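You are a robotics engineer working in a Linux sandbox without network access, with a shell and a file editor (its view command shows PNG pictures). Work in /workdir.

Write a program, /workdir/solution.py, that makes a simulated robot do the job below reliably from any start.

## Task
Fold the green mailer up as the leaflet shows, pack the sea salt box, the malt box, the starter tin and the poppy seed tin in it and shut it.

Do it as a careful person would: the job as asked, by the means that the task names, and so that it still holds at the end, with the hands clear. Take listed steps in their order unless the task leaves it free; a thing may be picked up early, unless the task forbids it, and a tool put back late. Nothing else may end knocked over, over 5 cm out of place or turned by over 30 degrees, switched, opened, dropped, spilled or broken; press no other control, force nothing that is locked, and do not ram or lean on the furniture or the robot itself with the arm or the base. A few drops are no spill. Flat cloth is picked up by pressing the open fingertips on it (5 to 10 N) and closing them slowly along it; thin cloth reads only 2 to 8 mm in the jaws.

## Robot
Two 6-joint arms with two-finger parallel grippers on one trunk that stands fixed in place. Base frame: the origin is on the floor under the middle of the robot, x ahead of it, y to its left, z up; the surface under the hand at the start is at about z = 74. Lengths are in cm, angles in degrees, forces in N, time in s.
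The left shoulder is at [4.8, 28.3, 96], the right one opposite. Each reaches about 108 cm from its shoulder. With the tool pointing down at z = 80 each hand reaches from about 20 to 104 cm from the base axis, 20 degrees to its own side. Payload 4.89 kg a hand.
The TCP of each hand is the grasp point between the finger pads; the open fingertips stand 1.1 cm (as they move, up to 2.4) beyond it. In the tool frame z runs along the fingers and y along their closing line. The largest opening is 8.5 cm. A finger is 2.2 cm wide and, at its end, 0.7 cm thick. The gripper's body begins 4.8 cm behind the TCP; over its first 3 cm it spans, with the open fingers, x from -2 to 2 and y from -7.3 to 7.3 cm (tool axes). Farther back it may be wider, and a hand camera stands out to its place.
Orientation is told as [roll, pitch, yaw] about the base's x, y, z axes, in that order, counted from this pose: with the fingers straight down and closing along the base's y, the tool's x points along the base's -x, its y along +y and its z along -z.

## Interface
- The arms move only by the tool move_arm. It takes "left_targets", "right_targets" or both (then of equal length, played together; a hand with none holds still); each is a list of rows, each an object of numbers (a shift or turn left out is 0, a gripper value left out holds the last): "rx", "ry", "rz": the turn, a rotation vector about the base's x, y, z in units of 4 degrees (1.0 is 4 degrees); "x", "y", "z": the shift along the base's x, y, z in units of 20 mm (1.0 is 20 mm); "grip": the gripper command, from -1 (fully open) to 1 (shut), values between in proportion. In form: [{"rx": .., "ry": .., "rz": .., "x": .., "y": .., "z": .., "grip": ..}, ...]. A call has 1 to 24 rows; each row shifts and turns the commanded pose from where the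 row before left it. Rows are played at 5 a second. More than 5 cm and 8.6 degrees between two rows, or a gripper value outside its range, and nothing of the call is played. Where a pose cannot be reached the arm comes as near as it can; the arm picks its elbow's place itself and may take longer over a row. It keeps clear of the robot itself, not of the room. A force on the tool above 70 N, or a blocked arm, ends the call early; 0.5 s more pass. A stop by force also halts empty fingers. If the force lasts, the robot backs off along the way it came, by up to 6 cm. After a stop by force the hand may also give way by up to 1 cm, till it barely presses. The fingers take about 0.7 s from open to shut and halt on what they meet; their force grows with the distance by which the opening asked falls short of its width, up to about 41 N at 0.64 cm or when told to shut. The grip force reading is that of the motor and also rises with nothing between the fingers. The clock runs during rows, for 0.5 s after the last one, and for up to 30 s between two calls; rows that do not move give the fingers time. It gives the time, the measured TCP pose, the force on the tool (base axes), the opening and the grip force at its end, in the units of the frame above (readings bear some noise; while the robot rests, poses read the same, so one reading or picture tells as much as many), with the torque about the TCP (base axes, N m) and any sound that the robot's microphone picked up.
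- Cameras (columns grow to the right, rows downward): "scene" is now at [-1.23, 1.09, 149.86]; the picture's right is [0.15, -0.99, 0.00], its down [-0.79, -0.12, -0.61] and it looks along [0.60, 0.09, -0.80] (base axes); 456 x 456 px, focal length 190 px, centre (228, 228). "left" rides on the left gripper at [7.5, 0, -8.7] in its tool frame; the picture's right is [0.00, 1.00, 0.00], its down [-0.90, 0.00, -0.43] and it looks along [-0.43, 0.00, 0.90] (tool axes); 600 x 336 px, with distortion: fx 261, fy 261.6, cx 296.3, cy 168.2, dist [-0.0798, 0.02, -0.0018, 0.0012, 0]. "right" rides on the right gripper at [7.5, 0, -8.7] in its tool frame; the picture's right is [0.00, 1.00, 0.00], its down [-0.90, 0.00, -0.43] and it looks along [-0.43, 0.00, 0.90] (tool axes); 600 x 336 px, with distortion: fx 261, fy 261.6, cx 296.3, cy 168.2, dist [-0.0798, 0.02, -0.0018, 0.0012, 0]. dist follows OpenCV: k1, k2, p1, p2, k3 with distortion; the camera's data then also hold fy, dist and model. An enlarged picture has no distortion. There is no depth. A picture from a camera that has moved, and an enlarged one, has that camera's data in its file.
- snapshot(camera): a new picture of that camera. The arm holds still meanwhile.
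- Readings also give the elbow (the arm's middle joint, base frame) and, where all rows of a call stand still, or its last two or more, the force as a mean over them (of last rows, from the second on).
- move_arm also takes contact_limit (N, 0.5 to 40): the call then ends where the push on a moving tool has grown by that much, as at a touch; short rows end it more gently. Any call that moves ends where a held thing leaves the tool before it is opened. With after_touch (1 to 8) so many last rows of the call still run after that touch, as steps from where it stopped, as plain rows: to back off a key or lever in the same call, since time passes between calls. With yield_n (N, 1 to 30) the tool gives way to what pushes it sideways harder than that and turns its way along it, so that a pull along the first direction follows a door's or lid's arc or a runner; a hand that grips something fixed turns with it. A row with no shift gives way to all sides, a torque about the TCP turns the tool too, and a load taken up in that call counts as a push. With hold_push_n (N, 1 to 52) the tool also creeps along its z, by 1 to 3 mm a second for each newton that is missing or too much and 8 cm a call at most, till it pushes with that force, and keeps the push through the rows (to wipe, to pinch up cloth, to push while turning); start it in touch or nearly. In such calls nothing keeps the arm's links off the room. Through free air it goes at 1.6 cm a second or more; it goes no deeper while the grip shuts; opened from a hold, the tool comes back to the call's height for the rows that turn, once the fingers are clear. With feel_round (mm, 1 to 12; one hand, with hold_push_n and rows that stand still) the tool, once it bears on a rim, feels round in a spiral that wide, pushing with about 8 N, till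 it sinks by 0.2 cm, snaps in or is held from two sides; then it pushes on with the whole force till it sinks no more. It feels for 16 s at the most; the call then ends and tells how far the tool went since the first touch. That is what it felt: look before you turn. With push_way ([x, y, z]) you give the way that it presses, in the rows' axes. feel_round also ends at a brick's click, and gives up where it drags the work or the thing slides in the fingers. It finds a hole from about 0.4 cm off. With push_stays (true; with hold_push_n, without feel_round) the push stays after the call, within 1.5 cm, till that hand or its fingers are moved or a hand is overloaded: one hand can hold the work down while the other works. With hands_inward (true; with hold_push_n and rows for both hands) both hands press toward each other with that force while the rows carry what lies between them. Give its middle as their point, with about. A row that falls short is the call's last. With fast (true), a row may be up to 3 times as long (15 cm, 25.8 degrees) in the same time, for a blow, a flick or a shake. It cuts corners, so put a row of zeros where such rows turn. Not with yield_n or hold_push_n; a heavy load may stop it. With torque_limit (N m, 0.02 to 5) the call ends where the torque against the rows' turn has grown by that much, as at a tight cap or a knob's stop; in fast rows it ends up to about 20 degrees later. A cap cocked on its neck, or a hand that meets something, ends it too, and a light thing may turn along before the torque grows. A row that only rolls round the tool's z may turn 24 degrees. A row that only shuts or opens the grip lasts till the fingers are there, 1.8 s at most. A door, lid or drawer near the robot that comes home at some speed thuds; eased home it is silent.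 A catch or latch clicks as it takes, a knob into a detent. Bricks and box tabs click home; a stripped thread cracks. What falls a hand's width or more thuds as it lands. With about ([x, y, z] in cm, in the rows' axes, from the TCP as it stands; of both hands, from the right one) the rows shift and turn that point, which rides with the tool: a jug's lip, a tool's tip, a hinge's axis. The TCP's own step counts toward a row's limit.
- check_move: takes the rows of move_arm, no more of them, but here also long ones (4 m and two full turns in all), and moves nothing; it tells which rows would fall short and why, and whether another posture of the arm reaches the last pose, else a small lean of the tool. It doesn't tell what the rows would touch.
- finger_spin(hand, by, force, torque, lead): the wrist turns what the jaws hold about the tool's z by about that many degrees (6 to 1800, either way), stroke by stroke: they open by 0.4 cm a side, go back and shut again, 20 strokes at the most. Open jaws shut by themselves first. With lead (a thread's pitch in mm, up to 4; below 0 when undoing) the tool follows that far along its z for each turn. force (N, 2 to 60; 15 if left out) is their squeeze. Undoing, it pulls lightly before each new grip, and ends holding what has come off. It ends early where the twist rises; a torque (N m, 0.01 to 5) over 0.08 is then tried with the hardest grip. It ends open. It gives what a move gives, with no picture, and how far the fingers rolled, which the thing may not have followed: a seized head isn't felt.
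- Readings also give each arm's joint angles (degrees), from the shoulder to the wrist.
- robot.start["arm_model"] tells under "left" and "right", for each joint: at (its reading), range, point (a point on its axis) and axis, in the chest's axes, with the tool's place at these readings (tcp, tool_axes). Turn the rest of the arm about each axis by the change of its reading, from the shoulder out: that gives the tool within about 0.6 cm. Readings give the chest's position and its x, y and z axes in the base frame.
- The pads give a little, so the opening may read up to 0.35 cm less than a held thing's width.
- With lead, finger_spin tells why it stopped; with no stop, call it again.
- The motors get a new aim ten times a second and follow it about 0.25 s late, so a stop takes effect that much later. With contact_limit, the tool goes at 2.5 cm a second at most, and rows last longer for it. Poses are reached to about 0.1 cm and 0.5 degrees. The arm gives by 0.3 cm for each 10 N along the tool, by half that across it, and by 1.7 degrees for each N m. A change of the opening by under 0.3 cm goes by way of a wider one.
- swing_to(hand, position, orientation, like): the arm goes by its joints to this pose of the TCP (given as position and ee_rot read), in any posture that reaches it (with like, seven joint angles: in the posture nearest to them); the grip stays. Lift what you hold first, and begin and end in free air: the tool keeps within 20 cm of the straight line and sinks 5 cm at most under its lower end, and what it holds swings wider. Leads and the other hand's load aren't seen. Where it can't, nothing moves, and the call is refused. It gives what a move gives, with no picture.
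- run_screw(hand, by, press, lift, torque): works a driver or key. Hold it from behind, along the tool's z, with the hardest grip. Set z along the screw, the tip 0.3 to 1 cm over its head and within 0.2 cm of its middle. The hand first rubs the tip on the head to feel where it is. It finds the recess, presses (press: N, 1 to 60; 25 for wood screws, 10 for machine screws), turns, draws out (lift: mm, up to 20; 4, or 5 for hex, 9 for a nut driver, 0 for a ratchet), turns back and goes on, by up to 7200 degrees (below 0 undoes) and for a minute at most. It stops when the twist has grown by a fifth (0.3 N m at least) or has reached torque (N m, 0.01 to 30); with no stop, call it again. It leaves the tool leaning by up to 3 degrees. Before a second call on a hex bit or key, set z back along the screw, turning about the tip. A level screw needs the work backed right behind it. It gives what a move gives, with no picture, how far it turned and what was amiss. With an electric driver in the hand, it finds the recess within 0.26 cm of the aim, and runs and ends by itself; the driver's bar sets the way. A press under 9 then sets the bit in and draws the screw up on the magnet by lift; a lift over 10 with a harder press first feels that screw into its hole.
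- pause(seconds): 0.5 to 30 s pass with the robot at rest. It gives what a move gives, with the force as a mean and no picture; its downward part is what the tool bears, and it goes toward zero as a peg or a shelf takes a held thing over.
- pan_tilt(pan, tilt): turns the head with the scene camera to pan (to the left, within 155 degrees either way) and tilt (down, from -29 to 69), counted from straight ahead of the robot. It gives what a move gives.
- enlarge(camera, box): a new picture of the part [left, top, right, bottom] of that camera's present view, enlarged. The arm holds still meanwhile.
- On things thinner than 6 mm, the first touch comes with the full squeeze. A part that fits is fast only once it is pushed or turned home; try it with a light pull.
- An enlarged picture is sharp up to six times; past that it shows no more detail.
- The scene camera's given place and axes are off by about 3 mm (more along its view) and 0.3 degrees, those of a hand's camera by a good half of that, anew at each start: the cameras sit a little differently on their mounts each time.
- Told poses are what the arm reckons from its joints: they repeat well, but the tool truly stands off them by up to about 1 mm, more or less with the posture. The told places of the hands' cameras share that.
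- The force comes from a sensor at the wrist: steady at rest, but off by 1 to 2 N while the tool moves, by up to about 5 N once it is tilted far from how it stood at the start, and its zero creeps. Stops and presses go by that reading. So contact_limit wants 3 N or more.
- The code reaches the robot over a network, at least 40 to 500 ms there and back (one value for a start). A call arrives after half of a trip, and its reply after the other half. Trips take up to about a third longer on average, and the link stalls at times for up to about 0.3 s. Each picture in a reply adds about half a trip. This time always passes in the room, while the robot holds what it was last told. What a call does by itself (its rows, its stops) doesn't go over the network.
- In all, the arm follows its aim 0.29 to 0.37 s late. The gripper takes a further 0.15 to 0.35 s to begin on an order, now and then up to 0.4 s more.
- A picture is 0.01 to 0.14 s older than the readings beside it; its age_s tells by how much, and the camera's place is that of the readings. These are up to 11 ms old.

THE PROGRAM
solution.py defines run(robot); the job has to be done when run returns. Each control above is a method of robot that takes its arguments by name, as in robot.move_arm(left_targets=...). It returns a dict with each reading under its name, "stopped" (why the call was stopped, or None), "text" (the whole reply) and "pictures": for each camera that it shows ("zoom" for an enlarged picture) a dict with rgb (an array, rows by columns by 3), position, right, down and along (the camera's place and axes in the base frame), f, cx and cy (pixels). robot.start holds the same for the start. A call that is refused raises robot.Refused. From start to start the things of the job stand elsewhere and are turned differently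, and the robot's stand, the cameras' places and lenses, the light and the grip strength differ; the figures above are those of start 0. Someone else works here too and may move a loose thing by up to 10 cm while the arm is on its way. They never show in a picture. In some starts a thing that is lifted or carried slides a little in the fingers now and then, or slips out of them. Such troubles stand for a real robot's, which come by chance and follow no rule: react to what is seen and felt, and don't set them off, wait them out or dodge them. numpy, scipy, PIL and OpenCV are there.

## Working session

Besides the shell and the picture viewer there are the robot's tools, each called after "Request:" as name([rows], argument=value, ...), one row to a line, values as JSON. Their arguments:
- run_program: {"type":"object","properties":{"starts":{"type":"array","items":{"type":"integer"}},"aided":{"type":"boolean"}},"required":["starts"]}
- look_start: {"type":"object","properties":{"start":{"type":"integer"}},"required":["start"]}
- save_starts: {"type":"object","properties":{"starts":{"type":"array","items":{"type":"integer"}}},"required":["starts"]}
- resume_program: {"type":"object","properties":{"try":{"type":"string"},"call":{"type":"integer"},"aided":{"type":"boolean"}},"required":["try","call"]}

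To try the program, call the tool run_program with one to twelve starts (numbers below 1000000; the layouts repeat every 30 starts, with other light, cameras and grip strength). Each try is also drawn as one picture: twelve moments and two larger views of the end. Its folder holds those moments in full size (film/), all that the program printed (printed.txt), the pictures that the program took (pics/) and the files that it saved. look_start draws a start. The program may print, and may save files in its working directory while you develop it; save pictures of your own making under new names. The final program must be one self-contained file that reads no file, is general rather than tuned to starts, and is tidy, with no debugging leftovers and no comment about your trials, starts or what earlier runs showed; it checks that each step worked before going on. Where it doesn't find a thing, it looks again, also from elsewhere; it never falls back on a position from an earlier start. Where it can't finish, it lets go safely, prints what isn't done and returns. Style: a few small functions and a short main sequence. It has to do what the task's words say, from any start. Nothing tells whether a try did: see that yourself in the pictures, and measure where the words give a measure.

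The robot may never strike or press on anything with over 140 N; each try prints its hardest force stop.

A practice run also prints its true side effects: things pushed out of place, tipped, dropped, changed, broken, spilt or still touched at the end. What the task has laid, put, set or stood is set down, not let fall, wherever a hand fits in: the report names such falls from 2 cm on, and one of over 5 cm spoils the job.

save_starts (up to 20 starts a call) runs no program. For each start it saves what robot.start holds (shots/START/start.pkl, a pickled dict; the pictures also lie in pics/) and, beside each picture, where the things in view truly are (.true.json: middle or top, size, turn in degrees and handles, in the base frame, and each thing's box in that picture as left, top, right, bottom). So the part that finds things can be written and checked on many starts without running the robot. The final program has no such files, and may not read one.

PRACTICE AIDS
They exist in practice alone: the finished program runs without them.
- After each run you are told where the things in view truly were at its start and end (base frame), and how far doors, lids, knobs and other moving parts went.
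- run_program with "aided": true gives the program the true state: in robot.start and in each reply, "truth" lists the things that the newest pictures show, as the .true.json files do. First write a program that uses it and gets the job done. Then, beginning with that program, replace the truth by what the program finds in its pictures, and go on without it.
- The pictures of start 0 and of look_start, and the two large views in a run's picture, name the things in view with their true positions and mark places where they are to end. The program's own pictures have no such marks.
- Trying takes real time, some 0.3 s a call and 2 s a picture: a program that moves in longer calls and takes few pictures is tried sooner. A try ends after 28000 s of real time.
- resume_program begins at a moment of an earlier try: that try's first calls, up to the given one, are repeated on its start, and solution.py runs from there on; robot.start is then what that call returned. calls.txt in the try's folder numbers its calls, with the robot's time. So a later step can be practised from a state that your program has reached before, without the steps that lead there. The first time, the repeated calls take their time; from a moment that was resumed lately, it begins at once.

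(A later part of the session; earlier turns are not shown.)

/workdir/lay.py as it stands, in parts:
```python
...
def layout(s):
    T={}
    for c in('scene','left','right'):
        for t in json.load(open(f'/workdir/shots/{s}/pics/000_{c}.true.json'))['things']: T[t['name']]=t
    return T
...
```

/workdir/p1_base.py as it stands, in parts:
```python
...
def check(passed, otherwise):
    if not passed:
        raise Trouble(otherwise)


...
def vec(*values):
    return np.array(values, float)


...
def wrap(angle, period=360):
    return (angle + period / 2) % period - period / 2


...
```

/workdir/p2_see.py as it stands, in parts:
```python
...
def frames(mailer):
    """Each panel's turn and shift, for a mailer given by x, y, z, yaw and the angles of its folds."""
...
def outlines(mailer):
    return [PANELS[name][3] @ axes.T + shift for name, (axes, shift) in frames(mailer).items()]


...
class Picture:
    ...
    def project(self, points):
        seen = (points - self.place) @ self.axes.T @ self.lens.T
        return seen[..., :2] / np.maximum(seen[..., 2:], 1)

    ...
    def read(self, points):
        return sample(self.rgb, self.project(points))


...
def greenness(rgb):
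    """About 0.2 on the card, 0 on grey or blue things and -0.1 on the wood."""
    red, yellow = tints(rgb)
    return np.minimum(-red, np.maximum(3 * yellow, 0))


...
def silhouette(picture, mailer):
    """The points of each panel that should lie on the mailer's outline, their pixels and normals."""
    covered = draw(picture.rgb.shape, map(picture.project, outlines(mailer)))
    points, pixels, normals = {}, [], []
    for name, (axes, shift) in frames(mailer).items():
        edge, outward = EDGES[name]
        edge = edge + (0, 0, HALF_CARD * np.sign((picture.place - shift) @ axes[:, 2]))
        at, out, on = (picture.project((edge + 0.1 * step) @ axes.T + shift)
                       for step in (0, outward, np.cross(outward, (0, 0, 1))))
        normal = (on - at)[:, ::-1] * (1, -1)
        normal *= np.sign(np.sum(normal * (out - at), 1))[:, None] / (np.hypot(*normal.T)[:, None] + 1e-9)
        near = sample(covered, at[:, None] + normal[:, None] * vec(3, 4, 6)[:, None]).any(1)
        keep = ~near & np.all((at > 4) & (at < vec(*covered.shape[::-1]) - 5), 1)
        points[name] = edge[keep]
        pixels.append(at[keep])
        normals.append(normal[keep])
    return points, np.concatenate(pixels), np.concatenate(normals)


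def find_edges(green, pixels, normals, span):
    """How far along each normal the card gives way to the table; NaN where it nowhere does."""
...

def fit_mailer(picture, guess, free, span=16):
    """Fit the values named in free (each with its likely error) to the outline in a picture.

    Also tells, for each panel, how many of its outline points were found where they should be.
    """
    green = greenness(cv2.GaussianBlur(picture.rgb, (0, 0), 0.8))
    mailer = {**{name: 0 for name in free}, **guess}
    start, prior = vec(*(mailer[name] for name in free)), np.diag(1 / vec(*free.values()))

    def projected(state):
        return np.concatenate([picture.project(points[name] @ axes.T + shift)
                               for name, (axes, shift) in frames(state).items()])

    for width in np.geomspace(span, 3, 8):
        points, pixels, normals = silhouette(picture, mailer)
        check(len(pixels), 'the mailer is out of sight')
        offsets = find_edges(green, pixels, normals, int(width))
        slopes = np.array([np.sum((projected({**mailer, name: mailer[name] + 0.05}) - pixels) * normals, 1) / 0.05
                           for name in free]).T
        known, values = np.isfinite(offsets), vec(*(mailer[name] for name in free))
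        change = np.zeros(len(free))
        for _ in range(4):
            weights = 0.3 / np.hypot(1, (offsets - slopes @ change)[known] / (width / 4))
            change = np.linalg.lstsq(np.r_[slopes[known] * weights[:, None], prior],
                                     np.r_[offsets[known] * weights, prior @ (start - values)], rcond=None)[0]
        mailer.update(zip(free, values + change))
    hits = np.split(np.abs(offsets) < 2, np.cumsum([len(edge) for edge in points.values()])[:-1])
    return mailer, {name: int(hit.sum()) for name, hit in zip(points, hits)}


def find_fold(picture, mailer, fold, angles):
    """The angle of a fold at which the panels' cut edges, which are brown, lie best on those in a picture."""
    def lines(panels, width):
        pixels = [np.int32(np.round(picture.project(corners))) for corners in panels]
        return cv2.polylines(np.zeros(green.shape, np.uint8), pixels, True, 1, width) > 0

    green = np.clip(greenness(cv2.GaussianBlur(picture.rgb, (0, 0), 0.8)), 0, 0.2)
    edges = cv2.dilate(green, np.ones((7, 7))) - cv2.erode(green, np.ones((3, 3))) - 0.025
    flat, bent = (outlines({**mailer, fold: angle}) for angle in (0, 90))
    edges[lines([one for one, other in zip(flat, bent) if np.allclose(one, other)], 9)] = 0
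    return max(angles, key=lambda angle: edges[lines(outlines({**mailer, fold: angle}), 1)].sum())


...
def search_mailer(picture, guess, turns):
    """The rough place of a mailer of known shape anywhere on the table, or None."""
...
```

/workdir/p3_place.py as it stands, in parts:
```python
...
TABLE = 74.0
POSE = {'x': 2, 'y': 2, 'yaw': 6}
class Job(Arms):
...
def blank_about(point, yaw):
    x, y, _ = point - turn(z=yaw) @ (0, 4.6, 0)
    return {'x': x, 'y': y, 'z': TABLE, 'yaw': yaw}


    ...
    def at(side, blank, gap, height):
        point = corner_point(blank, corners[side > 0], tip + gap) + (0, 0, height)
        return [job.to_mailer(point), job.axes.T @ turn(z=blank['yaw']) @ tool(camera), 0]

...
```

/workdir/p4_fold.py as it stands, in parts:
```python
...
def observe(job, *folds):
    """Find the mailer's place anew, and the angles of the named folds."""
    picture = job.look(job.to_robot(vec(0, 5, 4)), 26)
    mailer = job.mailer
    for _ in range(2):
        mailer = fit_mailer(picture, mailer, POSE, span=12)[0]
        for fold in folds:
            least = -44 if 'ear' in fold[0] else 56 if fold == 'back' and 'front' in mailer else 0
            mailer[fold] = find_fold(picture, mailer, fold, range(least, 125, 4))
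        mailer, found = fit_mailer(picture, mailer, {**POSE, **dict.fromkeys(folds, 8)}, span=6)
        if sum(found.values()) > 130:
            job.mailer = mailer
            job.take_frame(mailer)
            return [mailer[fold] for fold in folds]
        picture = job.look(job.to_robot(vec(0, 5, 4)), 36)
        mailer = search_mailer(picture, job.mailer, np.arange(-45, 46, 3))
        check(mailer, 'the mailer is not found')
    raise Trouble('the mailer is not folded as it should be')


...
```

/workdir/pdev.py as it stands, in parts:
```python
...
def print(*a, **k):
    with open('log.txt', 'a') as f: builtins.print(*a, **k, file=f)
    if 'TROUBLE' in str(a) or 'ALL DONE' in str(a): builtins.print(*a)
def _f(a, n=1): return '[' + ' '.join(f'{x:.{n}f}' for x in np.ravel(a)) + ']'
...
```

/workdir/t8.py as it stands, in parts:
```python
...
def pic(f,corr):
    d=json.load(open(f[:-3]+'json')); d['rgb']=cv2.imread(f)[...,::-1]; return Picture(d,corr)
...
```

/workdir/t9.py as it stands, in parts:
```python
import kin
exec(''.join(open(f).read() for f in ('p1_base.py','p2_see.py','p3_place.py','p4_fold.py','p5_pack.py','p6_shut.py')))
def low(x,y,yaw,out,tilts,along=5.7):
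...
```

Request:
run_program(starts=[2,8,10,11,12,13], aided=true)

```text
start 2: the program ran to its end; ended at 601 s after 333 calls; force stops 0; side effects: none; picture: runs/077_start2/film.png
truly, at the start (base frame, cm): green mailer middle [72.8, 5.4, 74.1], turned -79.0 degrees; sea salt box middle [73.7, 37.6, 74.9], turned 98.0 degrees; green mailer inside top [73.2, 5.5, 74.3], turned -79.0 degrees; malt box middle [90.5, -14.4, 74.9], turned -1.0 degrees; starter tin middle [101.1, 27.1, 74.9], turned -136.0 degrees; poppy seed tin middle [94.5, -24.4, 74.9], turned 23.0 degrees; green mailer left inner wall middle [69.1, 24.2, 74.1], turned to 0.0 degrees (shut 90.0, open 0.0); green mailer left wall top middle [69.7, 20.9, 74.1], turned to 0.0 degrees (shut 90.0, open 0.0); green mailer left outer wall middle [70.4, 17.6, 74.1], turned to -0.0 degrees (shut 90.0, open 0.0); green mailer left back ear middle [78.7, 18.2, 74.1], turned to 0.0 degrees (shut 90.0, open 0.0); green mailer left front ear middle [62.4, 14.9, 74.1], turned to -0.0 degrees (shut 90.0, open 0.0); green mailer left lid wing middle [87.2, 18.9, 74.1], turned to 0.0 degrees (shut 90.0, open 0.0); blue handle middle [70.9, 56.0, 77.0], turned 0.0 degrees; red handle middle [80.9, 55.0, 77.0], turned 0.0 degrees; green mailer back wall middle [81.1, 7.1, 74.1], turned to -0.0 degrees (shut 90.0, open 0.0); green mailer front wall middle [64.6, 3.8, 74.1], turned to 0.0 degrees (shut 90.0, open 0.0)
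truly, at the end (base frame, cm): green mailer middle [73.8, 1.8, 74.1], turned -93.0 degrees; sea salt box middle [74.4, 5.0, 75.2], turned 178.0 degrees; green mailer inside top [74.2, 1.8, 74.3], turned -93.0 degrees; malt box middle [74.1, -0.9, 75.2], turned -2.0 degrees; starter tin middle [74.1, 5.6, 77.1], turned -135.0 degrees; green mailer right wall top middle [73.4, -7.2, 80.3], turned to 80.7 degrees (shut 90.0, open 0.0); green mailer left wall top middle [74.2, 10.8, 80.3], turned to 81.2 degrees (shut 90.0, open 0.0); green mailer right front ear middle [70.0, -7.0, 77.3], turned to 89.4 degrees (shut 90.0, open 0.0); green mailer left front ear middle [70.8, 11.0, 77.3], turned to 89.6 degrees (shut 90.0, open 0.0); green mailer right outer wall middle [73.4, -7.5, 77.2], turned to 89.6 degrees (shut 90.0, open 0.0); green mailer left outer wall middle [74.3, 11.2, 77.2], turned to 89.6 degrees (shut 90.0, open 0.0); green mailer right inner wall middle [73.4, -6.8, 77.4], turned to 98.6 degrees (shut 90.0, open 0.0); green mailer left inner wall middle [74.2, 10.5, 77.4], turned to 98.1 degrees (shut 90.0, open 0.0); green mailer left lid wing middle [74.3, 10.1, 77.8], turned to 89.0 degrees (shut 90.0, open 0.0); green mailer right lid wing middle [73.6, -5.8, 77.8], turned to 103.3 degrees (shut 90.0, open 0.0); blue handle middle [70.9, 56.0, 77.0], turned 0.0 degrees
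truly, parts that move: green mailer left inner wall turns from 90 (shut) to 0 (open) degrees: 0 at the start, 0 to 109.9 on the way, 98.1 at the end; green mailer left wall top turns from 90 (shut) to 0 (open) degrees: 0 at the start, 0 to 99.2 on the way, 81.2 at the end; green mailer left outer wall turns from 90 (shut) to 0 (open) degrees: -0 at the start, -0 to 90.3 on the way, 89.6 at the end; green mailer left back ear turns from 90 (shut) to 0 (open) degrees: 0 at the start, -71.3 to 157.4 on the way, 89.5 at the end; green mailer left front ear turns from 90 (shut) to 0 (open) degrees: -0 at the start, -0 to 168.6 on the way, 89.6 at the end; green mailer left lid wing turns from 90 (shut) to 0 (open) degrees: 0 at the start, 0 to 156.5 on the way, 89 at the end; green mailer back wall turns from 90 (shut) to 0 (open) degrees: -0 at the start, -0.3 to 161.3 on the way, 91.3 at the end; green mailer front wall turns from 90 (shut) to 0 (open) degrees: 0 at the start, -3 to 89.9 on the way, 82.9 at the end
ALL DONE err [-0.27 -0.04] 0.3 | BW=91 FW=83 LBE=90 LFE=90 LIW=98 LLW=89 LOW=90 LWT=81 LID=91 RBE=90 RFE=89 RIW=99 RLW=103 ROW=90 RWT=81 TF=88

start 8: the program ran to its end; ended at 701 s after 352 calls; force stops 0; side effects: none; picture: runs/077_start8/film.png
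truly, at the start (base frame, cm): green mailer middle [80.4, -3.9, 74.1], turned -169.0 degrees; sea salt box middle [74.1, 32.6, 74.9], turned -142.0 degrees; green mailer inside top [80.5, -4.3, 74.3], turned -169.0 degrees; malt box middle [65.5, -22.2, 74.9], turned -44.0 degrees; starter tin middle [65.8, 34.2, 74.9], turned 65.0 degrees; poppy seed tin middle [66.6, -30.8, 74.9], turned -8.0 degrees; green mailer right lid wing middle [73.3, -22.4, 74.1], turned to 0.0 degrees (shut 90.0, open 0.0); green mailer right back ear middle [70.8, -14.2, 74.1], turned to 0.0 degrees (shut 90.0, open 0.0); green mailer tuck flap middle [85.0, -28.2, 74.1], turned to -0.0 degrees (shut 90.0, open 0.0); green mailer right front ear middle [67.7, 2.1, 74.1], turned to -0.0 degrees (shut 90.0, open 0.0); green mailer lid middle [83.5, -20.4, 74.1], turned to -0.0 degrees (shut 90.0, open 0.0); green mailer right inner wall middle [61.6, -7.5, 74.1], turned to -0.0 degrees (shut 90.0, open 0.0); green mailer right wall top middle [64.9, -6.9, 74.1], turned to -0.0 degrees (shut 90.0, open 0.0); green mailer right outer wall middle [68.2, -6.3, 74.1], turned to -0.0 degrees (shut 90.0, open 0.0); green mailer back wall middle [82.0, -12.3, 74.1], turned to -0.0 degrees (shut 90.0, open 0.0); blue handle middle [70.9, 46.0, 77.0], turned 0.0 degrees
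truly, at the end (base frame, cm): green mailer middle [73.4, -2.3, 74.1], turned -95.0 degrees; sea salt box middle [73.5, 0.5, 75.2], turned 175.0 degrees; green mailer inside top [73.8, -2.4, 74.3], turned -95.0 degrees; malt box middle [73.4, -5.2, 75.2], turned -3.0 degrees; starter tin middle [73.3, 1.1, 77.1], turned 95.0 degrees; green mailer left wall top middle [74.1, 6.6, 80.3], turned to 82.0 degrees (shut 90.0, open 0.0); green mailer right wall top middle [72.7, -11.3, 80.3], turned to 83.9 degrees (shut 90.0, open 0.0); green mailer left front ear middle [70.8, 6.9, 77.3], turned to 89.4 degrees (shut 90.0, open 0.0); green mailer right front ear middle [69.3, -11.0, 77.3], turned to 89.7 degrees (shut 90.0, open 0.0); green mailer left outer wall middle [74.2, 7.0, 77.2], turned to 89.6 degrees (shut 90.0, open 0.0); green mailer right outer wall middle [72.7, -11.7, 77.2], turned to 89.6 degrees (shut 90.0, open 0.0); green mailer left inner wall middle [74.1, 6.3, 77.3], turned to 97.3 degrees (shut 90.0, open 0.0); green mailer left lid wing middle [74.2, 5.9, 77.8], turned to 89.0 degrees (shut 90.0, open 0.0); green mailer right inner wall middle [72.7, -11.0, 77.3], turned to 95.3 degrees (shut 90.0, open 0.0); green mailer right lid wing middle [72.9, -10.0, 77.8], turned to 103.3 degrees (shut 90.0, open 0.0); blue handle middle [70.9, 46.0, 77.0], turned 0.0 degrees
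truly, parts that move: green mailer right lid wing turns from 90 (shut) to 0 (open) degrees: 0 at the start, 0 to 172 on the way, 103.3 at the end; green mailer right back ear turns from 90 (shut) to 0 (open) degrees: 0 at the start, -72.7 to 156.5 on the way, 89.5 at the end; green mailer tuck flap turns from 90 (shut) to 0 (open) degrees: -0 at the start, -0 to 113.2 on the way, 88.1 at the end; green mailer right front ear turns from 90 (shut) to 0 (open) degrees: -0 at the start, -0 to 167.3 on the way, 89.7 at the end; green mailer lid turns from 90 (shut) to 0 (open) degrees: -0 at the start, -5.3 to 91.3 on the way, 91.3 at the end; green mailer right inner wall turns from 90 (shut) to 0 (open) degrees: -0 at the start, -0 to 98.6 on the way, 95.3 at the end; green mailer right wall top turns from 90 (shut) to 0 (open) degrees: -0 at the start, -0 to 98.9 on the way, 83.9 at the end; green mailer right outer wall turns from 90 (shut) to 0 (open) degrees: -0 at the start, -0 to 90.2 on the way, 89.6 at the end
ALL DONE err [0.13 0.00] -0.1 | BW=91 FW=83 LBE=90 LFE=89 LIW=97 LLW=89 LOW=90 LWT=82 LID=91 RBE=90 RFE=90 RIW=95 RLW=103 ROW=90 RWT=84 TF=88

start 10: the program ran to its end; ended at 242 s after 119 calls; force stops 0; side effects: none; picture: runs/077_start10/film.png
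truly, at the start (base frame, cm): green mailer middle [85.6, 6.6, 74.1], turned 125.0 degrees; sea salt box middle [93.9, 28.1, 74.9], turned 15.0 degrees; green mailer inside top [85.3, 6.4, 74.3], turned 125.0 degrees; malt box middle [96.2, -38.6, 74.9], turned -29.0 degrees; starter tin middle [76.7, 33.5, 74.9], turned -53.0 degrees; poppy seed tin middle [82.2, -42.7, 74.9], turned -77.0 degrees; green mailer left lid wing middle [78.0, -11.6, 74.1], turned to 0.0 degrees (shut 90.0, open 0.0); green mailer tuck flap middle [65.5, -7.7, 74.1], turned to -0.0 degrees (shut 90.0, open 0.0); green mailer lid middle [72.0, -3.1, 74.1], turned to -0.0 degrees (shut 90.0, open 0.0); green mailer right inner wall middle [74.5, 22.2, 74.1], turned to 0.0 degrees (shut 90.0, open 0.0); green mailer right lid wing middle [65.9, 5.4, 74.1], turned to 0.0 degrees (shut 90.0, open 0.0); green mailer left back ear middle [85.4, -7.5, 74.1], turned to 0.0 degrees (shut 90.0, open 0.0); green mailer right back ear middle [72.2, 11.0, 74.1], turned to 0.0 degrees (shut 90.0, open 0.0); green mailer right wall top middle [76.5, 19.5, 74.1], turned to 0.0 degrees (shut 90.0, open 0.0); blue handle middle [75.9, 41.0, 77.0], turned 0.0 degrees; green mailer right outer wall middle [78.4, 16.7, 74.1], turned to -0.0 degrees (shut 90.0, open 0.0)
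truly, at the end (base frame, cm): green mailer middle [79.6, 5.8, 74.2], turned 172.0 degrees; sea salt box middle [93.9, 28.1, 74.9], turned 15.0 degrees; green mailer inside top [79.5, 5.4, 74.3], turned 172.0 degrees; malt box middle [96.2, -38.6, 74.9], turned -29.0 degrees; starter tin middle [76.7, 33.5, 74.9], turned -53.0 degrees; poppy seed tin middle [82.2, -42.7, 74.9], turned -77.0 degrees; green mailer right front ear middle [69.4, 15.5, 74.2], turned to 0.0 degrees (shut 90.0, open 0.0); green mailer left lid wing middle [87.7, -12.2, 74.2], turned to -0.0 degrees (shut 90.0, open 0.0); green mailer right wall top middle [63.9, 7.8, 74.2], turned to 0.1 degrees (shut 90.0, open 0.0); green mailer right inner wall middle [60.6, 8.3, 74.2], turned to 0.0 degrees (shut 90.0, open 0.0); green mailer right outer wall middle [67.3, 7.4, 74.2], turned to -0.0 degrees (shut 90.0, open 0.0); green mailer tuck flap middle [76.3, -18.7, 74.2], turned to 0.1 degrees (shut 90.0, open 0.0); green mailer lid middle [77.4, -10.8, 74.2], turned to -0.1 degrees (shut 90.0, open 0.0); green mailer left back ear middle [89.7, -4.0, 74.2], turned to 0.0 degrees (shut 90.0, open 0.0); green mailer front wall middle [80.7, 14.1, 74.2], turned to 0.1 degrees (shut 90.0, open 0.0); green mailer right back ear middle [67.2, -1.0, 74.2], turned to 0.0 degrees (shut 90.0, open 0.0)
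truly, parts that move: green mailer left lid wing turns from 90 (shut) to 0 (open) degrees: 0 at the start, 0 to 0 on the way, -0 at the end; green mailer tuck flap turns from 90 (shut) to 0 (open) degrees: -0 at the start, -0 to 0.1 on the way, 0.1 at the end; green mailer lid turns from 90 (shut) to 0 (open) degrees: -0 at the start, -0.1 to -0 on the way, -0.1 at the end; green mailer right inner wall turns from 90 (shut) to 0 (open) degrees: 0 at the start, 0 to 0 on the way, 0 at the end; green mailer right lid wing turns from 90 (shut) to 0 (open) degrees: 0 at the start, 0 to 0 on the way, 0 at the end; green mailer left back ear turns from 90 (shut) to 0 (open) degrees: 0 at the start, 0 to 0 on the way, 0 at the end; green mailer right back ear turns from 90 (shut) to 0 (open) degrees: 0 at the start, 0 to 0 on the way, 0 at the end; green mailer right wall top turns from 90 (shut) to 0 (open) degrees: 0 at the start, 0 to 0.1 on the way, 0.1 at the end
229s #114 TROUBLE the flat mailer could not be brought to the table's edge l[-17.6 -7.5 2.1] F[0 -0 2] w0.0 r[17.1 14.2 1.9] F[-0 -1 0] w0.0

start 11: the program ran to its end; ended at 523 s after 287 calls; force stops 0; side effects: none; picture: runs/077_start11/film.png
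truly, at the start (base frame, cm): green mailer middle [74.5, -0.6, 74.1], turned -119.0 degrees; sea salt box middle [86.3, 24.2, 74.9], turned 169.0 degrees; green mailer inside top [74.9, -0.8, 74.3], turned -119.0 degrees; malt box middle [75.7, -31.4, 74.9], turned 50.0 degrees; starter tin middle [70.1, 34.3, 74.9], turned 122.0 degrees; poppy seed tin middle [84.4, -28.8, 74.9], turned -99.0 degrees; green mailer right inner wall middle [65.3, -17.3, 74.1], turned to 0.0 degrees (shut 90.0, open 0.0); green mailer right wall top middle [66.9, -14.4, 74.1], turned to 0.0 degrees (shut 90.0, open 0.0); green mailer left front ear middle [72.7, 13.4, 74.1], turned to -0.0 degrees (shut 90.0, open 0.0); green mailer right back ear middle [76.3, -14.5, 74.1], turned to 0.0 degrees (shut 90.0, open 0.0); green mailer right outer wall middle [68.6, -11.5, 74.1], turned to -0.0 degrees (shut 90.0, open 0.0); green mailer right lid wing middle [84.2, -17.8, 74.1], turned to 0.0 degrees (shut 90.0, open 0.0); green mailer left wall top middle [82.1, 13.3, 74.1], turned to 0.0 degrees (shut 90.0, open 0.0); green mailer left inner wall middle [83.7, 16.2, 74.1], turned to 0.0 degrees (shut 90.0, open 0.0); green mailer left outer wall middle [80.5, 10.3, 74.1], turned to -0.0 degrees (shut 90.0, open 0.0); green mailer front wall middle [67.1, 3.5, 74.1], turned to 0.0 degrees (shut 90.0, open 0.0)
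truly, at the end (base frame, cm): green mailer middle [73.5, -0.2, 74.1], turned -93.0 degrees; sea salt box middle [73.9, 2.7, 75.2], turned 177.0 degrees; green mailer inside top [73.9, -0.2, 74.3], turned -93.0 degrees; malt box middle [73.6, -3.1, 75.2], turned -3.0 degrees; starter tin middle [73.8, 3.2, 77.1], turned 119.0 degrees; poppy seed tin middle [73.3, -3.4, 77.1], turned -96.0 degrees; green mailer left wall top middle [73.9, 8.8, 80.3], turned to 82.3 degrees (shut 90.0, open 0.0); green mailer right wall top middle [73.0, -9.2, 80.3], turned to 82.1 degrees (shut 90.0, open 0.0); green mailer right front ear middle [69.7, -9.0, 77.3], turned to 89.4 degrees (shut 90.0, open 0.0); green mailer left front ear middle [70.5, 9.0, 77.3], turned to 89.4 degrees (shut 90.0, open 0.0); blue handle middle [70.9, 46.0, 77.0], turned 0.0 degrees; green mailer left outer wall middle [73.9, 9.2, 77.2], turned to 89.6 degrees (shut 90.0, open 0.0); green mailer right outer wall middle [73.0, -9.5, 77.2], turned to 89.6 degrees (shut 90.0, open 0.0); green mailer left inner wall middle [73.9, 8.5, 77.3], turned to 96.9 degrees (shut 90.0, open 0.0); green mailer right inner wall middle [73.1, -8.8, 77.3], turned to 97.1 degrees (shut 90.0, open 0.0); green mailer left lid wing middle [74.0, 8.0, 77.8], turned to 89.0 degrees (shut 90.0, open 0.0)
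truly, parts that move: green mailer right inner wall turns from 90 (shut) to 0 (open) degrees: 0 at the start, 0 to 109.4 on the way, 97.1 at the end; green mailer right wall top turns from 90 (shut) to 0 (open) degrees: 0 at the start, 0 to 98.8 on the way, 82.1 at the end; green mailer left front ear turns from 90 (shut) to 0 (open) degrees: -0 at the start, -0 to 166.2 on the way, 89.4 at the end; green mailer right back ear turns from 90 (shut) to 0 (open) degrees: 0 at the start, -66.9 to 157.9 on the way, 89.5 at the end; green mailer right outer wall turns from 90 (shut) to 0 (open) degrees: -0 at the start, -0 to 90.2 on the way, 89.6 at the end; green mailer right lid wing turns from 90 (shut) to 0 (open) degrees: 0 at the start, 0 to 172 on the way, 103.3 at the end; green mailer left wall top turns from 90 (shut) to 0 (open) degrees: 0 at the start, -0.6 to 99.1 on the way, 82.3 at the end; green mailer left inner wall turns from 90 (shut) to 0 (open) degrees: 0 at the start, 0 to 109.5 on the way, 96.9 at the end
ALL DONE err [-0.02 0.09] 0.1 | BW=91 FW=83 LBE=90 LFE=89 LIW=97 LLW=89 LOW=90 LWT=82 LID=91 RBE=90 RFE=89 RIW=97 RLW=103 ROW=90 RWT=82 TF=88

start 12: the program ran to its end; ended at 476 s after 332 calls; force stops 0; side effects: none; picture: runs/077_start12/film.png
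truly, at the start (base frame, cm): green mailer middle [75.8, -6.8, 74.1], turned -73.0 degrees; sea salt box middle [90.3, 31.8, 74.9], turned -17.0 degrees; green mailer inside top [76.2, -6.7, 74.3], turned -73.0 degrees; malt box middle [93.1, -22.8, 74.9], turned -101.0 degrees; starter tin middle [86.2, 21.4, 74.9], turned 146.0 degrees; poppy seed tin middle [104.4, -22.3, 74.9], turned 45.0 degrees; green mailer right front ear middle [71.3, -20.1, 74.1], turned to -0.0 degrees (shut 90.0, open 0.0); green mailer right inner wall middle [81.6, -25.0, 74.1], turned to 0.0 degrees (shut 90.0, open 0.0); green mailer right wall top middle [80.6, -21.8, 74.1], turned to 0.0 degrees (shut 90.0, open 0.0); green mailer right outer wall middle [79.6, -18.6, 74.1], turned to -0.0 degrees (shut 90.0, open 0.0); green mailer left inner wall middle [70.1, 11.5, 74.1], turned to 0.0 degrees (shut 90.0, open 0.0); green mailer front wall middle [67.8, -9.3, 74.1], turned to 0.0 degrees (shut 90.0, open 0.0); green mailer right back ear middle [87.2, -15.1, 74.1], turned to 0.0 degrees (shut 90.0, open 0.0); green mailer left wall top middle [71.1, 8.3, 74.1], turned to 0.0 degrees (shut 90.0, open 0.0); green mailer left front ear middle [64.5, 1.6, 74.1], turned to -0.0 degrees (shut 90.0, open 0.0); green mailer left outer wall middle [72.1, 5.1, 74.1], turned to -0.0 degrees (shut 90.0, open 0.0)
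truly, at the end (base frame, cm): green mailer middle [77.0, -4.9, 74.1], turned -91.0 degrees; sea salt box middle [77.5, -1.8, 75.2], turned 0.0 degrees; green mailer inside top [77.4, -4.9, 74.3], turned -91.0 degrees; malt box middle [77.6, -7.7, 75.2], turned 178.0 degrees; starter tin middle [77.4, -1.7, 77.1], turned 135.0 degrees; poppy seed tin middle [103.9, -30.8, 74.9], turned 42.0 degrees; green mailer left lid wing middle [82.4, 5.5, 85.5], turned to 1.2 degrees (shut 90.0, open 0.0); green mailer right lid wing middle [82.2, -15.4, 85.5], turned to 1.1 degrees (shut 90.0, open 0.0); green mailer left wall top middle [77.1, 4.1, 80.3], turned to 81.2 degrees (shut 90.0, open 0.0); green mailer left front ear middle [74.1, 4.2, 77.1], turned to 89.5 degrees (shut 90.0, open 0.0); green mailer left outer wall middle [77.1, 4.5, 77.2], turned to 89.6 degrees (shut 90.0, open 0.0); green mailer left inner wall middle [77.1, 3.8, 77.4], turned to 98.0 degrees (shut 90.0, open 0.0); blue handle middle [75.9, 41.0, 77.0], turned 0.0 degrees; green mailer tuck flap middle [82.1, -4.9, 93.4], turned to 1.1 degrees (shut 90.0, open 0.0); red handle middle [85.9, 40.0, 77.0], turned 0.0 degrees; green mailer lid middle [82.3, -4.9, 85.5], turned to 0.9 degrees (shut 90.0, open 0.0)
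truly, parts that move: green mailer right front ear turns from 90 (shut) to 0 (open) degrees: -0 at the start, -0 to 167.2 on the way, 89.5 at the end; green mailer right inner wall turns from 90 (shut) to 0 (open) degrees: 0 at the start, 0 to 109 on the way, 93.5 at the end; green mailer right wall top turns from 90 (shut) to 0 (open) degrees: 0 at the start, 0 to 99 on the way, 85.8 at the end; green mailer right outer wall turns from 90 (shut) to 0 (open) degrees: -0 at the start, -0 to 90.4 on the way, 89.6 at the end; green mailer left inner wall turns from 90 (shut) to 0 (open) degrees: 0 at the start, 0 to 105.5 on the way, 98 at the end; green mailer front wall turns from 90 (shut) to 0 (open) degrees: 0 at the start, -3 to 89.6 on the way, 89.1 at the end; green mailer right back ear turns from 90 (shut) to 0 (open) degrees: 0 at the start, -63.3 to 159.6 on the way, 89.5 at the end; green mailer left wall top turns from 90 (shut) to 0 (open) degrees: 0 at the start, -0.6 to 99.1 on the way, 81.2 at the end
465s #326 TROUBLE a hand did not get to its place l[-27.0 -8.0 14.0] F[-0 -0 -0] w0.0 r[25.1 28.0 3.5] F[-0 1 -0] w4.9

start 13: the program ran to its end; ended at 633 s after 318 calls; force stops 0; side effects: none; picture: runs/077_start13/film.png
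truly, at the start (base frame, cm): green mailer middle [73.3, -0.8, 74.1], turned -92.0 degrees; sea salt box middle [98.5, 17.3, 74.9], turned -87.0 degrees; green mailer inside top [73.7, -0.8, 74.3], turned -92.0 degrees; malt box middle [95.3, -21.2, 74.9], turned -102.0 degrees; starter tin middle [73.9, 34.3, 74.9], turned 20.0 degrees; poppy seed tin middle [79.3, -27.0, 74.9], turned -51.0 degrees; green mailer right inner wall middle [72.7, -19.9, 74.1], turned to 0.0 degrees (shut 90.0, open 0.0); green mailer right wall top middle [72.8, -16.6, 74.1], turned to 0.0 degrees (shut 90.0, open 0.0); green mailer right front ear middle [64.6, -11.9, 74.1], turned to -0.0 degrees (shut 90.0, open 0.0); green mailer right outer wall middle [72.9, -13.2, 74.1], turned to -0.0 degrees (shut 90.0, open 0.0); green mailer right back ear middle [81.2, -12.5, 74.1], turned to 0.0 degrees (shut 90.0, open 0.0); green mailer left front ear middle [65.3, 10.8, 74.1], turned to -0.0 degrees (shut 90.0, open 0.0); green mailer front wall middle [64.8, -0.6, 74.1], turned to 0.0 degrees (shut 90.0, open 0.0); green mailer left wall top middle [73.7, 14.9, 74.1], turned to 0.0 degrees (shut 90.0, open 0.0); green mailer left inner wall middle [73.8, 18.3, 74.1], turned to 0.0 degrees (shut 90.0, open 0.0); green mailer left outer wall middle [73.6, 11.6, 74.1], turned to -0.0 degrees (shut 90.0, open 0.0)
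truly, at the end (base frame, cm): green mailer middle [74.0, -0.7, 74.1], turned -94.0 degrees; sea salt box middle [75.0, 2.6, 75.2], turned 173.0 degrees; green mailer inside top [74.4, -0.7, 74.3], turned -94.0 degrees; malt box middle [74.0, -3.5, 75.2], turned 176.0 degrees; starter tin middle [74.6, 2.8, 77.1], turned -68.0 degrees; poppy seed tin middle [73.8, -4.0, 77.1], turned -53.0 degrees; blue handle middle [70.9, 41.0, 77.0], turned 0.0 degrees; green mailer left wall top middle [74.6, 8.3, 80.3], turned to 80.6 degrees (shut 90.0, open 0.0); green mailer right wall top middle [73.3, -9.7, 80.3], turned to 82.4 degrees (shut 90.0, open 0.0); red handle middle [80.9, 40.0, 77.0], turned 0.0 degrees; green mailer left front ear middle [71.2, 8.6, 77.3], turned to 89.4 degrees (shut 90.0, open 0.0); green mailer right front ear middle [69.9, -9.4, 77.3], turned to 89.6 degrees (shut 90.0, open 0.0); green mailer left outer wall middle [74.7, 8.7, 77.2], turned to 89.6 degrees (shut 90.0, open 0.0); green mailer right outer wall middle [73.3, -10.0, 77.2], turned to 89.6 degrees (shut 90.0, open 0.0); green mailer left inner wall middle [74.6, 8.0, 77.4], turned to 98.6 degrees (shut 90.0, open 0.0); green mailer left lid wing middle [74.7, 7.6, 77.8], turned to 89.0 degrees (shut 90.0, open 0.0)
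truly, parts that move: green mailer right inner wall turns from 90 (shut) to 0 (open) degrees: 0 at the start, 0 to 109.5 on the way, 96.9 at the end; green mailer right wall top turns from 90 (shut) to 0 (open) degrees: 0 at the start, 0 to 99.1 on the way, 82.4 at the end; green mailer right front ear turns from 90 (shut) to 0 (open) degrees: -0 at the start, -0 to 165.8 on the way, 89.6 at the end; green mailer right outer wall turns from 90 (shut) to 0 (open) degrees: -0 at the start, -0 to 90.3 on the way, 89.6 at the end; green mailer right back ear turns from 90 (shut) to 0 (open) degrees: 0 at the start, -69.1 to 159.9 on the way, 89.5 at the end; green mailer left front ear turns from 90 (shut) to 0 (open) degrees: -0 at the start, -0 to 166.8 on the way, 89.4 at the end; green mailer front wall turns from 90 (shut) to 0 (open) degrees: 0 at the start, -2.7 to 90.2 on the way, 82.9 at the end; green mailer left wall top turns from 90 (shut) to 0 (open) degrees: 0 at the start, -0.5 to 98.5 on the way, 80.6 at the end
ALL DONE err [0.11 0.08] -0.7 | BW=91 FW=83 LBE=90 LFE=89 LIW=99 LLW=89 LOW=90 LWT=81 LID=91 RBE=90 RFE=90 RIW=97 RLW=103 ROW=90 RWT=82 TF=88
```

```bash
cd /workdir; cut -c1-170 runs/077_start10/log.txt | grep -v "stop:"; tail -5 runs/077_start12/log.txt | cut -c1-250
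```

```text
24s #11 calibrate edge [64.80 -0.25] corr [0.11 -0.64 0.00]
24s #11 SAVED calibrate
26s #15 choose_goal [71.8 -2.0 -90.2] from [85.1 6.7 125.8] err [-0.13 -0.51] 0.8 | malt[96 -38]m0.11 e[-0.6 0.9] popp[82 -42]m0.22 e[0.1 0.4] sea [93 28]m0.09 e[-0.9 0.3
55s #24 slide_blank [14 -6 -8 22] from [85.1 6.7 125.8] to [77.8 5.9 190.3] l[-16.3 -6.0 0.1] F[0 0 2] w0.0 r[14.8 16.5 0.2] F[-0 1 2] w0.0 STOPPED
66s #30 slide_blank [14 -6 -8 22] from [79.1 5.8 172.7] to [77.8 5.1 192.1] l[-17.6 -7.5 2.6] F[-0 0 1] w0.0 r[17.1 14.2 2.3] F[-0 -1 -0] w0.0 None
77s #36 slide_blank [14 -6 -8 22] from [79.1 5.8 172.7] to [77.8 5.1 192.1] l[-17.6 -7.5 2.5] F[1 -0 1] w0.0 r[17.1 14.1 2.3] F[-0 -1 -0] w0.0 None
89s #42 slide_blank [14 -6 -8 22] from [79.1 5.8 172.7] to [77.8 5.1 192.1] l[-17.6 -7.4 2.5] F[0 -0 1] w0.0 r[17.1 14.1 2.3] F[-0 -1 -1] w0.0 None
100s #48 slide_blank [14 -6 -8 22] from [79.1 5.8 172.7] to [77.8 5.1 192.1] l[-17.6 -7.4 2.4] F[0 -0 0] w0.0 r[17.1 14.1 2.2] F[-0 0 0] w0.0 None
112s #54 slide_blank [14 -6 -8 22] from [79.1 5.8 172.7] to [77.8 5.1 192.1] l[-17.6 -7.4 2.4] F[0 0 1] w0.0 r[17.0 14.2 2.2] F[-1 -0 -0] w0.0 None
123s #60 slide_blank [14 -6 -8 22] from [79.1 5.8 172.7] to [77.8 5.1 192.1] l[-17.6 -7.4 2.4] F[0 1 1] w0.0 r[17.1 14.1 2.1] F[1 -0 0] w0.0 None
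135s #66 slide_blank [14 -6 -8 22] from [79.1 5.8 172.7] to [77.8 5.1 192.1] l[-17.6 -7.4 2.3] F[-1 -0 0] w0.0 r[17.1 14.1 2.1] F[0 -0 -0] w0.0 None
147s #72 slide_blank [14 -6 -8 22] from [79.1 5.8 172.7] to [77.8 5.1 192.1] l[-17.6 -7.4 2.3] F[0 0 2] w0.0 r[17.1 14.1 2.1] F[0 -0 -1] w0.0 None
159s #78 slide_blank [14 -6 -8 22] from [79.1 5.8 172.7] to [77.8 5.1 192.1] l[-17.6 -7.4 2.3] F[-1 1 1] w0.0 r[17.1 14.1 2.1] F[-1 -0 1] w0.0 None
170s #84 slide_blank [14 -6 -8 22] from [79.1 5.8 172.7] to [77.8 5.1 192.1] l[-17.7 -7.4 2.3] F[-0 -0 2] w0.0 r[17.0 14.1 2.0] F[-0 -1 -0] w0.0 None
182s #90 slide_blank [14 -6 -8 22] from [79.1 5.8 172.7] to [77.8 5.1 192.1] l[-17.6 -7.4 2.2] F[0 0 1] w0.0 r[17.0 14.1 2.0] F[-1 -1 -0] w0.0 None
194s #96 slide_blank [14 -6 -8 22] from [79.1 5.8 172.7] to [77.8 5.1 192.1] l[-17.6 -7.4 2.2] F[0 0 1] w0.0 r[17.1 14.1 1.9] F[1 0 -1] w0.0 None
206s #102 slide_blank [14 -6 -8 22] from [79.1 5.8 172.7] to [77.8 5.1 192.1] l[-17.7 -7.4 2.1] F[0 -0 1] w0.0 r[17.0 14.1 2.0] F[-0 -1 -1] w0.0 None
217s #108 slide_blank [14 -6 -8 22] from [79.1 5.8 172.7] to [77.8 5.1 192.1] l[-17.6 -7.4 2.1] F[0 0 1] w0.0 r[17.1 14.1 2.0] F[-0 0 -0] w0.0 None
229s #114 slide_blank [14 -6 -8 22] from [79.1 5.8 172.7] to [77.8 5.1 192.1] l[-17.6 -7.5 2.1] F[0 -0 2] w0.0 r[17.1 14.2 1.9] F[-0 -1 0] w0.0 None
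229s #114 TROUBLE the flat mailer could not be brought to the table's edge l[-17.6 -7.5 2.1] F[0 -0 2] w0.0 r[17.1 14.2 1.9] F[-0 -1 0] w0.0
err [0.02 -0.52] 0.7 | 
463s #325 pick_up [-83.4 28.0 4.9] w4.88 popp[105 -22]m0.25 e[0.7 0.1]
   text: ['right hand out of reach, approached as far as the arm can: row 7 (row 7: joint 3 at its end (1 is at the shoulder); short by 0.4 cm and 7.0 degrees)']
465s #326 TROUBLE a hand did not get to its place l[-27.0 -8.0 14.0] F[-0 -0 -0] w0.0 r[25.1 28.0 3.5] F[-0 1 -0] w4.9
err [0.06 0.23] -0.6 | BW=90 FW=89 LBE=90 LFE=90 LIW=98 LOW=90 LWT=81 RBE=90 RFE=90 RIW=94 ROW=90 RWT=86
   text: ['right hand out of reach, approached as far as the arm can: row 12 (row 12: joint 3 at its end (1 is at the shoulder); short by 1.8 cm and 0.0 degrees)']
```

```bash
cd /workdir && cat > t10.py <<'E'
exec(open('t8.py').read().split("if __name__")[0])
I=(np.eye(3),np.zeros(3))
def true_pose(run):
    from lay import layout
    m=layout(int(run.split('start')[1])%30)['green mailer']; return dict(x=m['centre'][0],y=m['centre'][1],z=74.,yaw=m['yaw'])
def overlay(p,m):
    im=np.uint8(p.rgb[...,::-1]).copy(); cv2.polylines(im,[np.int32(p.project(c)) for c in outlines(m)],True,(0,0,255),1); return im
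ims=[]
for run in sys.argv[1:]:
    T=true_pose(run); fs=sorted(f for f in glob.glob(run+'/pics/*.png') if '000_' not in f and 'scene' not in f)[:4]
    p=pic(fs[0],I); g=search_mailer(p,blank_about(vec(80,0,TABLE),0),np.arange(-180,180,4)); b,fd=fit_mailer(p,g,POSE)
    e=lambda m,fd:_f([m['x']-T['x'],m['y']-T['y'],wrap(m['yaw']-T['yaw'])],2)+str(sum(fd.values()))
    o=[e(b,fd)]
    for f in fs[1:3]:
        p=pic(f,I); m,fd=fit_mailer(p,b,POSE,span=24); o.append(e(m,fd)); ims.append(overlay(p,m))
    print(run,*o)
cv2.imwrite('/tmp/m.png',np.hstack(ims[:2]))
E
python3 t10.py runs/077_start10 runs/077_start{2,8,11,12,13} runs/074_start{1,4,7,9} runs/066_start{3,5,6}
```

```text
runs/077_start10 [-0.53 0.66 0.16]337 [-0.63 0.21 0.63]173 [-0.35 0.05 0.91]183
runs/077_start2 [-0.09 -0.14 0.75]361 [0.37 0.12 0.59]272 [-0.22 0.08 0.22]237
runs/077_start8 [-0.25 -0.09 0.04]392 [0.15 -0.00 -0.30]294 [-0.27 -0.18 -0.39]269
runs/077_start11 [-0.06 0.36 0.21]392 [0.02 0.33 0.23]213 [-0.05 -0.16 0.50]198
runs/077_start12 [-1.01 0.49 0.78]280 [-0.21 0.13 0.13]221 [-0.14 -0.09 0.10]196
runs/077_start13 [0.38 0.79 -0.10]397 [-0.19 -0.03 0.24]291 [0.22 -0.09 0.32]296
runs/074_start1 [0.26 -0.36 0.30]392 [-0.04 -0.02 -0.12]273 [0.22 -0.27 -0.27]205
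runs/074_start4 [0.05 0.12 -0.26]387 [0.33 -0.15 -0.17]299 [-0.30 0.06 -0.41]290
runs/074_start7 [-0.37 0.50 0.42]373 [0.22 -0.11 0.86]188 [-0.17 0.08 0.61]196
runs/074_start9 [-0.08 0.49 -0.15]365 [-0.12 -0.48 -0.01]282 [-0.12 0.13 -0.03]286
runs/066_start3 [0.85 0.26 0.50]394 [0.08 -0.05 -0.06]194 [-0.22 -0.09 -0.02]226
runs/066_start5 [-0.48 0.16 -0.52]390 [0.03 -0.28 0.13]249 [0.24 0.29 -0.13]209
runs/066_start6 [0.16 -0.77 -0.61]397 [-0.02 0.04 -0.47]247 [-0.15 0.02 -0.41]288
```

View /tmp/m.png

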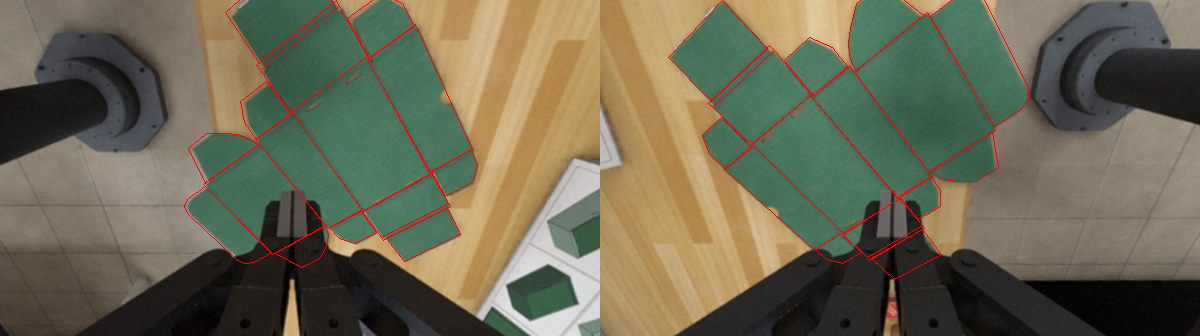

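```bash
cd /workdir && sed -i "s/m,fd=fit_mailer(p,b,POSE,span=24); o.append(e(m,fd))/m,fd=fit_mailer(p,b,{**POSE,'z':1},span=24); o.append(e(m,fd)+f' z{m[\"z\"]-74:.2f}')/" t10.py && python3 t10.py runs/077_start10 runs/077_start{2,8,11,12,13} runs/074_start{1,4,7,9} runs/066_start{3,5,6}
```

```text
runs/077_start10 [-0.53 0.66 0.16]337 [-0.22 -0.09 0.48]239 z-0.54 [-0.02 0.19 0.50]223 z-0.50
runs/077_start2 [-0.09 -0.14 0.75]361 [0.42 0.10 0.56]295 z-0.35 [-0.29 0.07 0.41]287 z-0.37
runs/077_start8 [-0.25 -0.09 0.04]392 [0.18 0.07 -0.30]303 z-0.20 [-0.20 -0.19 -0.36]283 z-0.23
runs/077_start11 [-0.06 0.36 0.21]392 [0.13 0.31 0.08]299 z-0.43 [0.00 -0.11 0.17]266 z-0.47
runs/077_start12 [-1.01 0.49 0.78]280 [-0.09 0.17 0.27]239 z-0.40 [0.10 -0.19 0.26]244 z-0.40
runs/077_start13 [0.38 0.79 -0.10]397 [-0.18 -0.02 0.24]291 z-0.05 [0.22 -0.10 0.31]300 z-0.06
runs/074_start1 [0.26 -0.36 0.30]392 [-0.03 -0.03 -0.12]269 z-0.07 [0.23 -0.26 -0.26]223 z-0.09
runs/074_start4 [0.05 0.12 -0.26]387 [0.34 -0.17 -0.25]300 z-0.21 [-0.34 0.10 -0.31]301 z-0.30
runs/074_start7 [-0.37 0.50 0.42]373 [0.21 -0.10 0.73]298 z-0.57 [0.08 0.05 0.52]296 z-0.45
runs/074_start9 [-0.08 0.49 -0.15]365 [-0.02 -0.52 0.26]315 z-0.30 [-0.11 0.15 0.08]299 z-0.37
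runs/066_start3 [0.85 0.26 0.50]394 [0.10 -0.06 -0.04]197 z-0.05 [-0.25 -0.10 0.01]217 z0.06
runs/066_start5 [-0.48 0.16 -0.52]390 [0.17 -0.31 0.17]307 z-0.44 [0.19 0.31 0.09]303 z-0.44
runs/066_start6 [0.16 -0.77 -0.61]397 [-0.01 0.06 -0.46]248 z-0.09 [-0.11 -0.01 -0.39]288 z-0.11
```

```bash
cd /workdir && cp p2_see.py /tmp/p2_old.py && python3 - <<'E'
s=open('p2_see.py').read()
old=s[s.index("def fit_mailer"):s.index("def find_fold")]
new='''def fit_mailer(picture, guess, free, span=16):
    """Fit the values named in free (each with its likely error) to the outline in a picture.

    The outline may also be shrunk all round, as the green ends a little before the card does.
    Also tells how many points of the outline were found where they should be.
    """
    green = greenness(cv2.GaussianBlur(picture.rgb, (0, 0), 0.8))
    mailer, free = {**dict.fromkeys(free, 0), **guess, 'shrunk': 0.7}, {**free, 'shrunk': 0.7}
    start, prior = vec(*(mailer[name] for name in free)), np.diag(1 / vec(*free.values()))

    def projected(state):
        return np.concatenate([picture.project(points[name] @ axes.T + shift)
                               for name, (axes, shift) in frames(state).items()]) - state['shrunk'] * normals

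    for width in np.geomspace(span, 3, 8):
        points, normals = silhouette(picture, mailer)
        check(len(normals), 'the mailer is out of sight')
        pixels = projected(mailer)
        offsets = find_edges(green, pixels, normals, int(width))
        slopes = np.array([np.sum((projected({**mailer, name: mailer[name] + 0.05}) - pixels) * normals, 1) / 0.05
                           for name in free]).T
        known, values = np.isfinite(offsets), vec(*(mailer[name] for name in free))
        change = np.zeros(len(free))
        for _ in range(4):
            weights = 0.3 / np.hypot(1, (offsets - slopes @ change)[known] / (width / 4))
            change = np.linalg.lstsq(np.r_[slopes[known] * weights[:, None], prior],
                                     np.r_[offsets[known] * weights, prior @ (start - values)], rcond=None)[0]
        mailer.update(zip(free, values + change))
    return mailer, np.sum(np.abs(offsets) < 2)


'''
s=s.replace(old,new)
s=s.replace('''should lie on the mailer's outline, their pixels and normals."""''','''should lie on the mailer's outline, and their normals in the picture."""''')
s=s.replace("points, pixels, normals = {}, [], []","points, normals = {}, []").replace("        pixels.append(at[keep])\n","").replace("return points, np.concatenate(pixels), np.concatenate(normals)","return points, np.concatenate(normals)")
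open('p2_see.py','w').write(s)
for f in ('p3_place.py','p4_fold.py'):
    s=open(f).read().replace("sum(found.values())","found"); open(f,'w').write(s)
s=open('t10.py').read().replace("str(sum(fd.values()))","f\"{fd} s{m['shrunk']:.1f}\""); open('t10.py','w').write(s)
E
R="runs/077_start10 runs/077_start2 runs/077_start8 runs/077_start11 runs/077_start12 runs/074_start7 runs/074_start9 runs/066_start3 runs/066_start5"; python3 t10.py $R | cut -c10-; sed "s/{\*\*POSE,'z':1}/POSE/" t10.py > /tmp/t10b.py; cp /tmp/t10b.py t10b.py; python3 t10b.py $R | cut -c10-
```

```text
start10 [-0.70 0.79 0.40]395 s1.2 [-0.28 -0.02 0.47]238 s0.6 z-0.33 [-0.05 0.14 0.46]226 s0.4 z-0.35
start2 [-0.29 -0.09 0.65]399 s1.1 [0.38 0.19 0.51]297 s0.8 z-0.12 [-0.30 -0.01 0.45]285 s0.7 z-0.17
start8 [-0.31 -0.09 0.05]397 s0.6 [0.16 0.01 -0.29]301 s0.5 z-0.06 [-0.22 -0.15 -0.33]277 s0.4 z-0.08
start11 [-0.07 0.36 0.21]398 s0.2 [0.09 0.23 0.16]299 s0.8 z-0.23 [-0.00 -0.01 0.09]272 s0.7 z-0.27
start12 [-1.26 0.58 0.58]396 s1.3 [-0.11 0.12 0.29]245 s0.5 z-0.26 [0.08 -0.14 0.24]247 s0.4 z-0.28
start7 [-0.53 0.47 0.56]395 s1.0 [0.17 0.00 0.64]297 s0.8 z-0.32 [-0.02 -0.05 0.59]291 s1.0 z-0.19
start9 [-0.21 0.53 -0.26]401 s0.9 [-0.06 -0.42 0.13]315 s0.9 z-0.09 [-0.09 0.07 0.11]299 s0.7 z-0.16
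start3 [0.84 0.26 0.48]395 s-0.0 [0.07 -0.00 -0.04]198 s0.5 z0.09 [-0.27 -0.15 0.01]227 s0.5 z0.24
start5 [-0.56 0.14 -0.47]399 s0.8 [0.13 -0.24 0.14]306 s0.7 z-0.25 [0.17 0.23 0.13]302 s0.7 z-0.25
start10 [-0.70 0.79 0.40]395 s1.2 [-0.39 0.08 0.50]228 s1.2 z0.00 [-0.14 0.04 0.47]213 s1.0 z0.00
start2 [-0.29 -0.09 0.65]399 s1.1 [0.36 0.23 0.50]294 s1.1 z0.00 [-0.32 -0.07 0.46]290 s1.2 z0.00
start8 [-0.31 -0.09 0.05]397 s0.6 [0.15 -0.01 -0.28]307 s0.6 z0.00 [-0.23 -0.13 -0.31]279 s0.6 z0.00
start11 [-0.07 0.36 0.21]398 s0.2 [0.04 0.18 0.17]296 s1.4 z0.00 [-0.02 0.10 0.02]269 s1.4 z0.00
start12 [-1.26 0.58 0.58]396 s1.3 [-0.18 0.03 0.30]234 s1.1 z0.00 [-0.00 -0.07 0.29]240 s1.1 z0.00
start7 [-0.53 0.47 0.56]395 s1.0 [0.11 0.11 0.61]290 s1.6 z0.00 [-0.08 -0.10 0.61]287 s1.4 z0.00
start9 [-0.21 0.53 -0.26]401 s0.9 [-0.07 -0.40 0.16]314 s1.1 z0.00 [-0.09 0.02 0.11]297 s1.1 z0.00
start3 [0.84 0.26 0.48]395 s-0.0 [0.09 -0.03 -0.04]199 s0.3 z0.00 [-0.21 -0.09 -0.04]228 s0.1 z0.00
start5 [-0.56 0.14 -0.47]399 s0.8 [0.08 -0.16 0.14]307 s1.3 z0.00 [0.13 0.14 0.17]298 s1.3 z0.00
```

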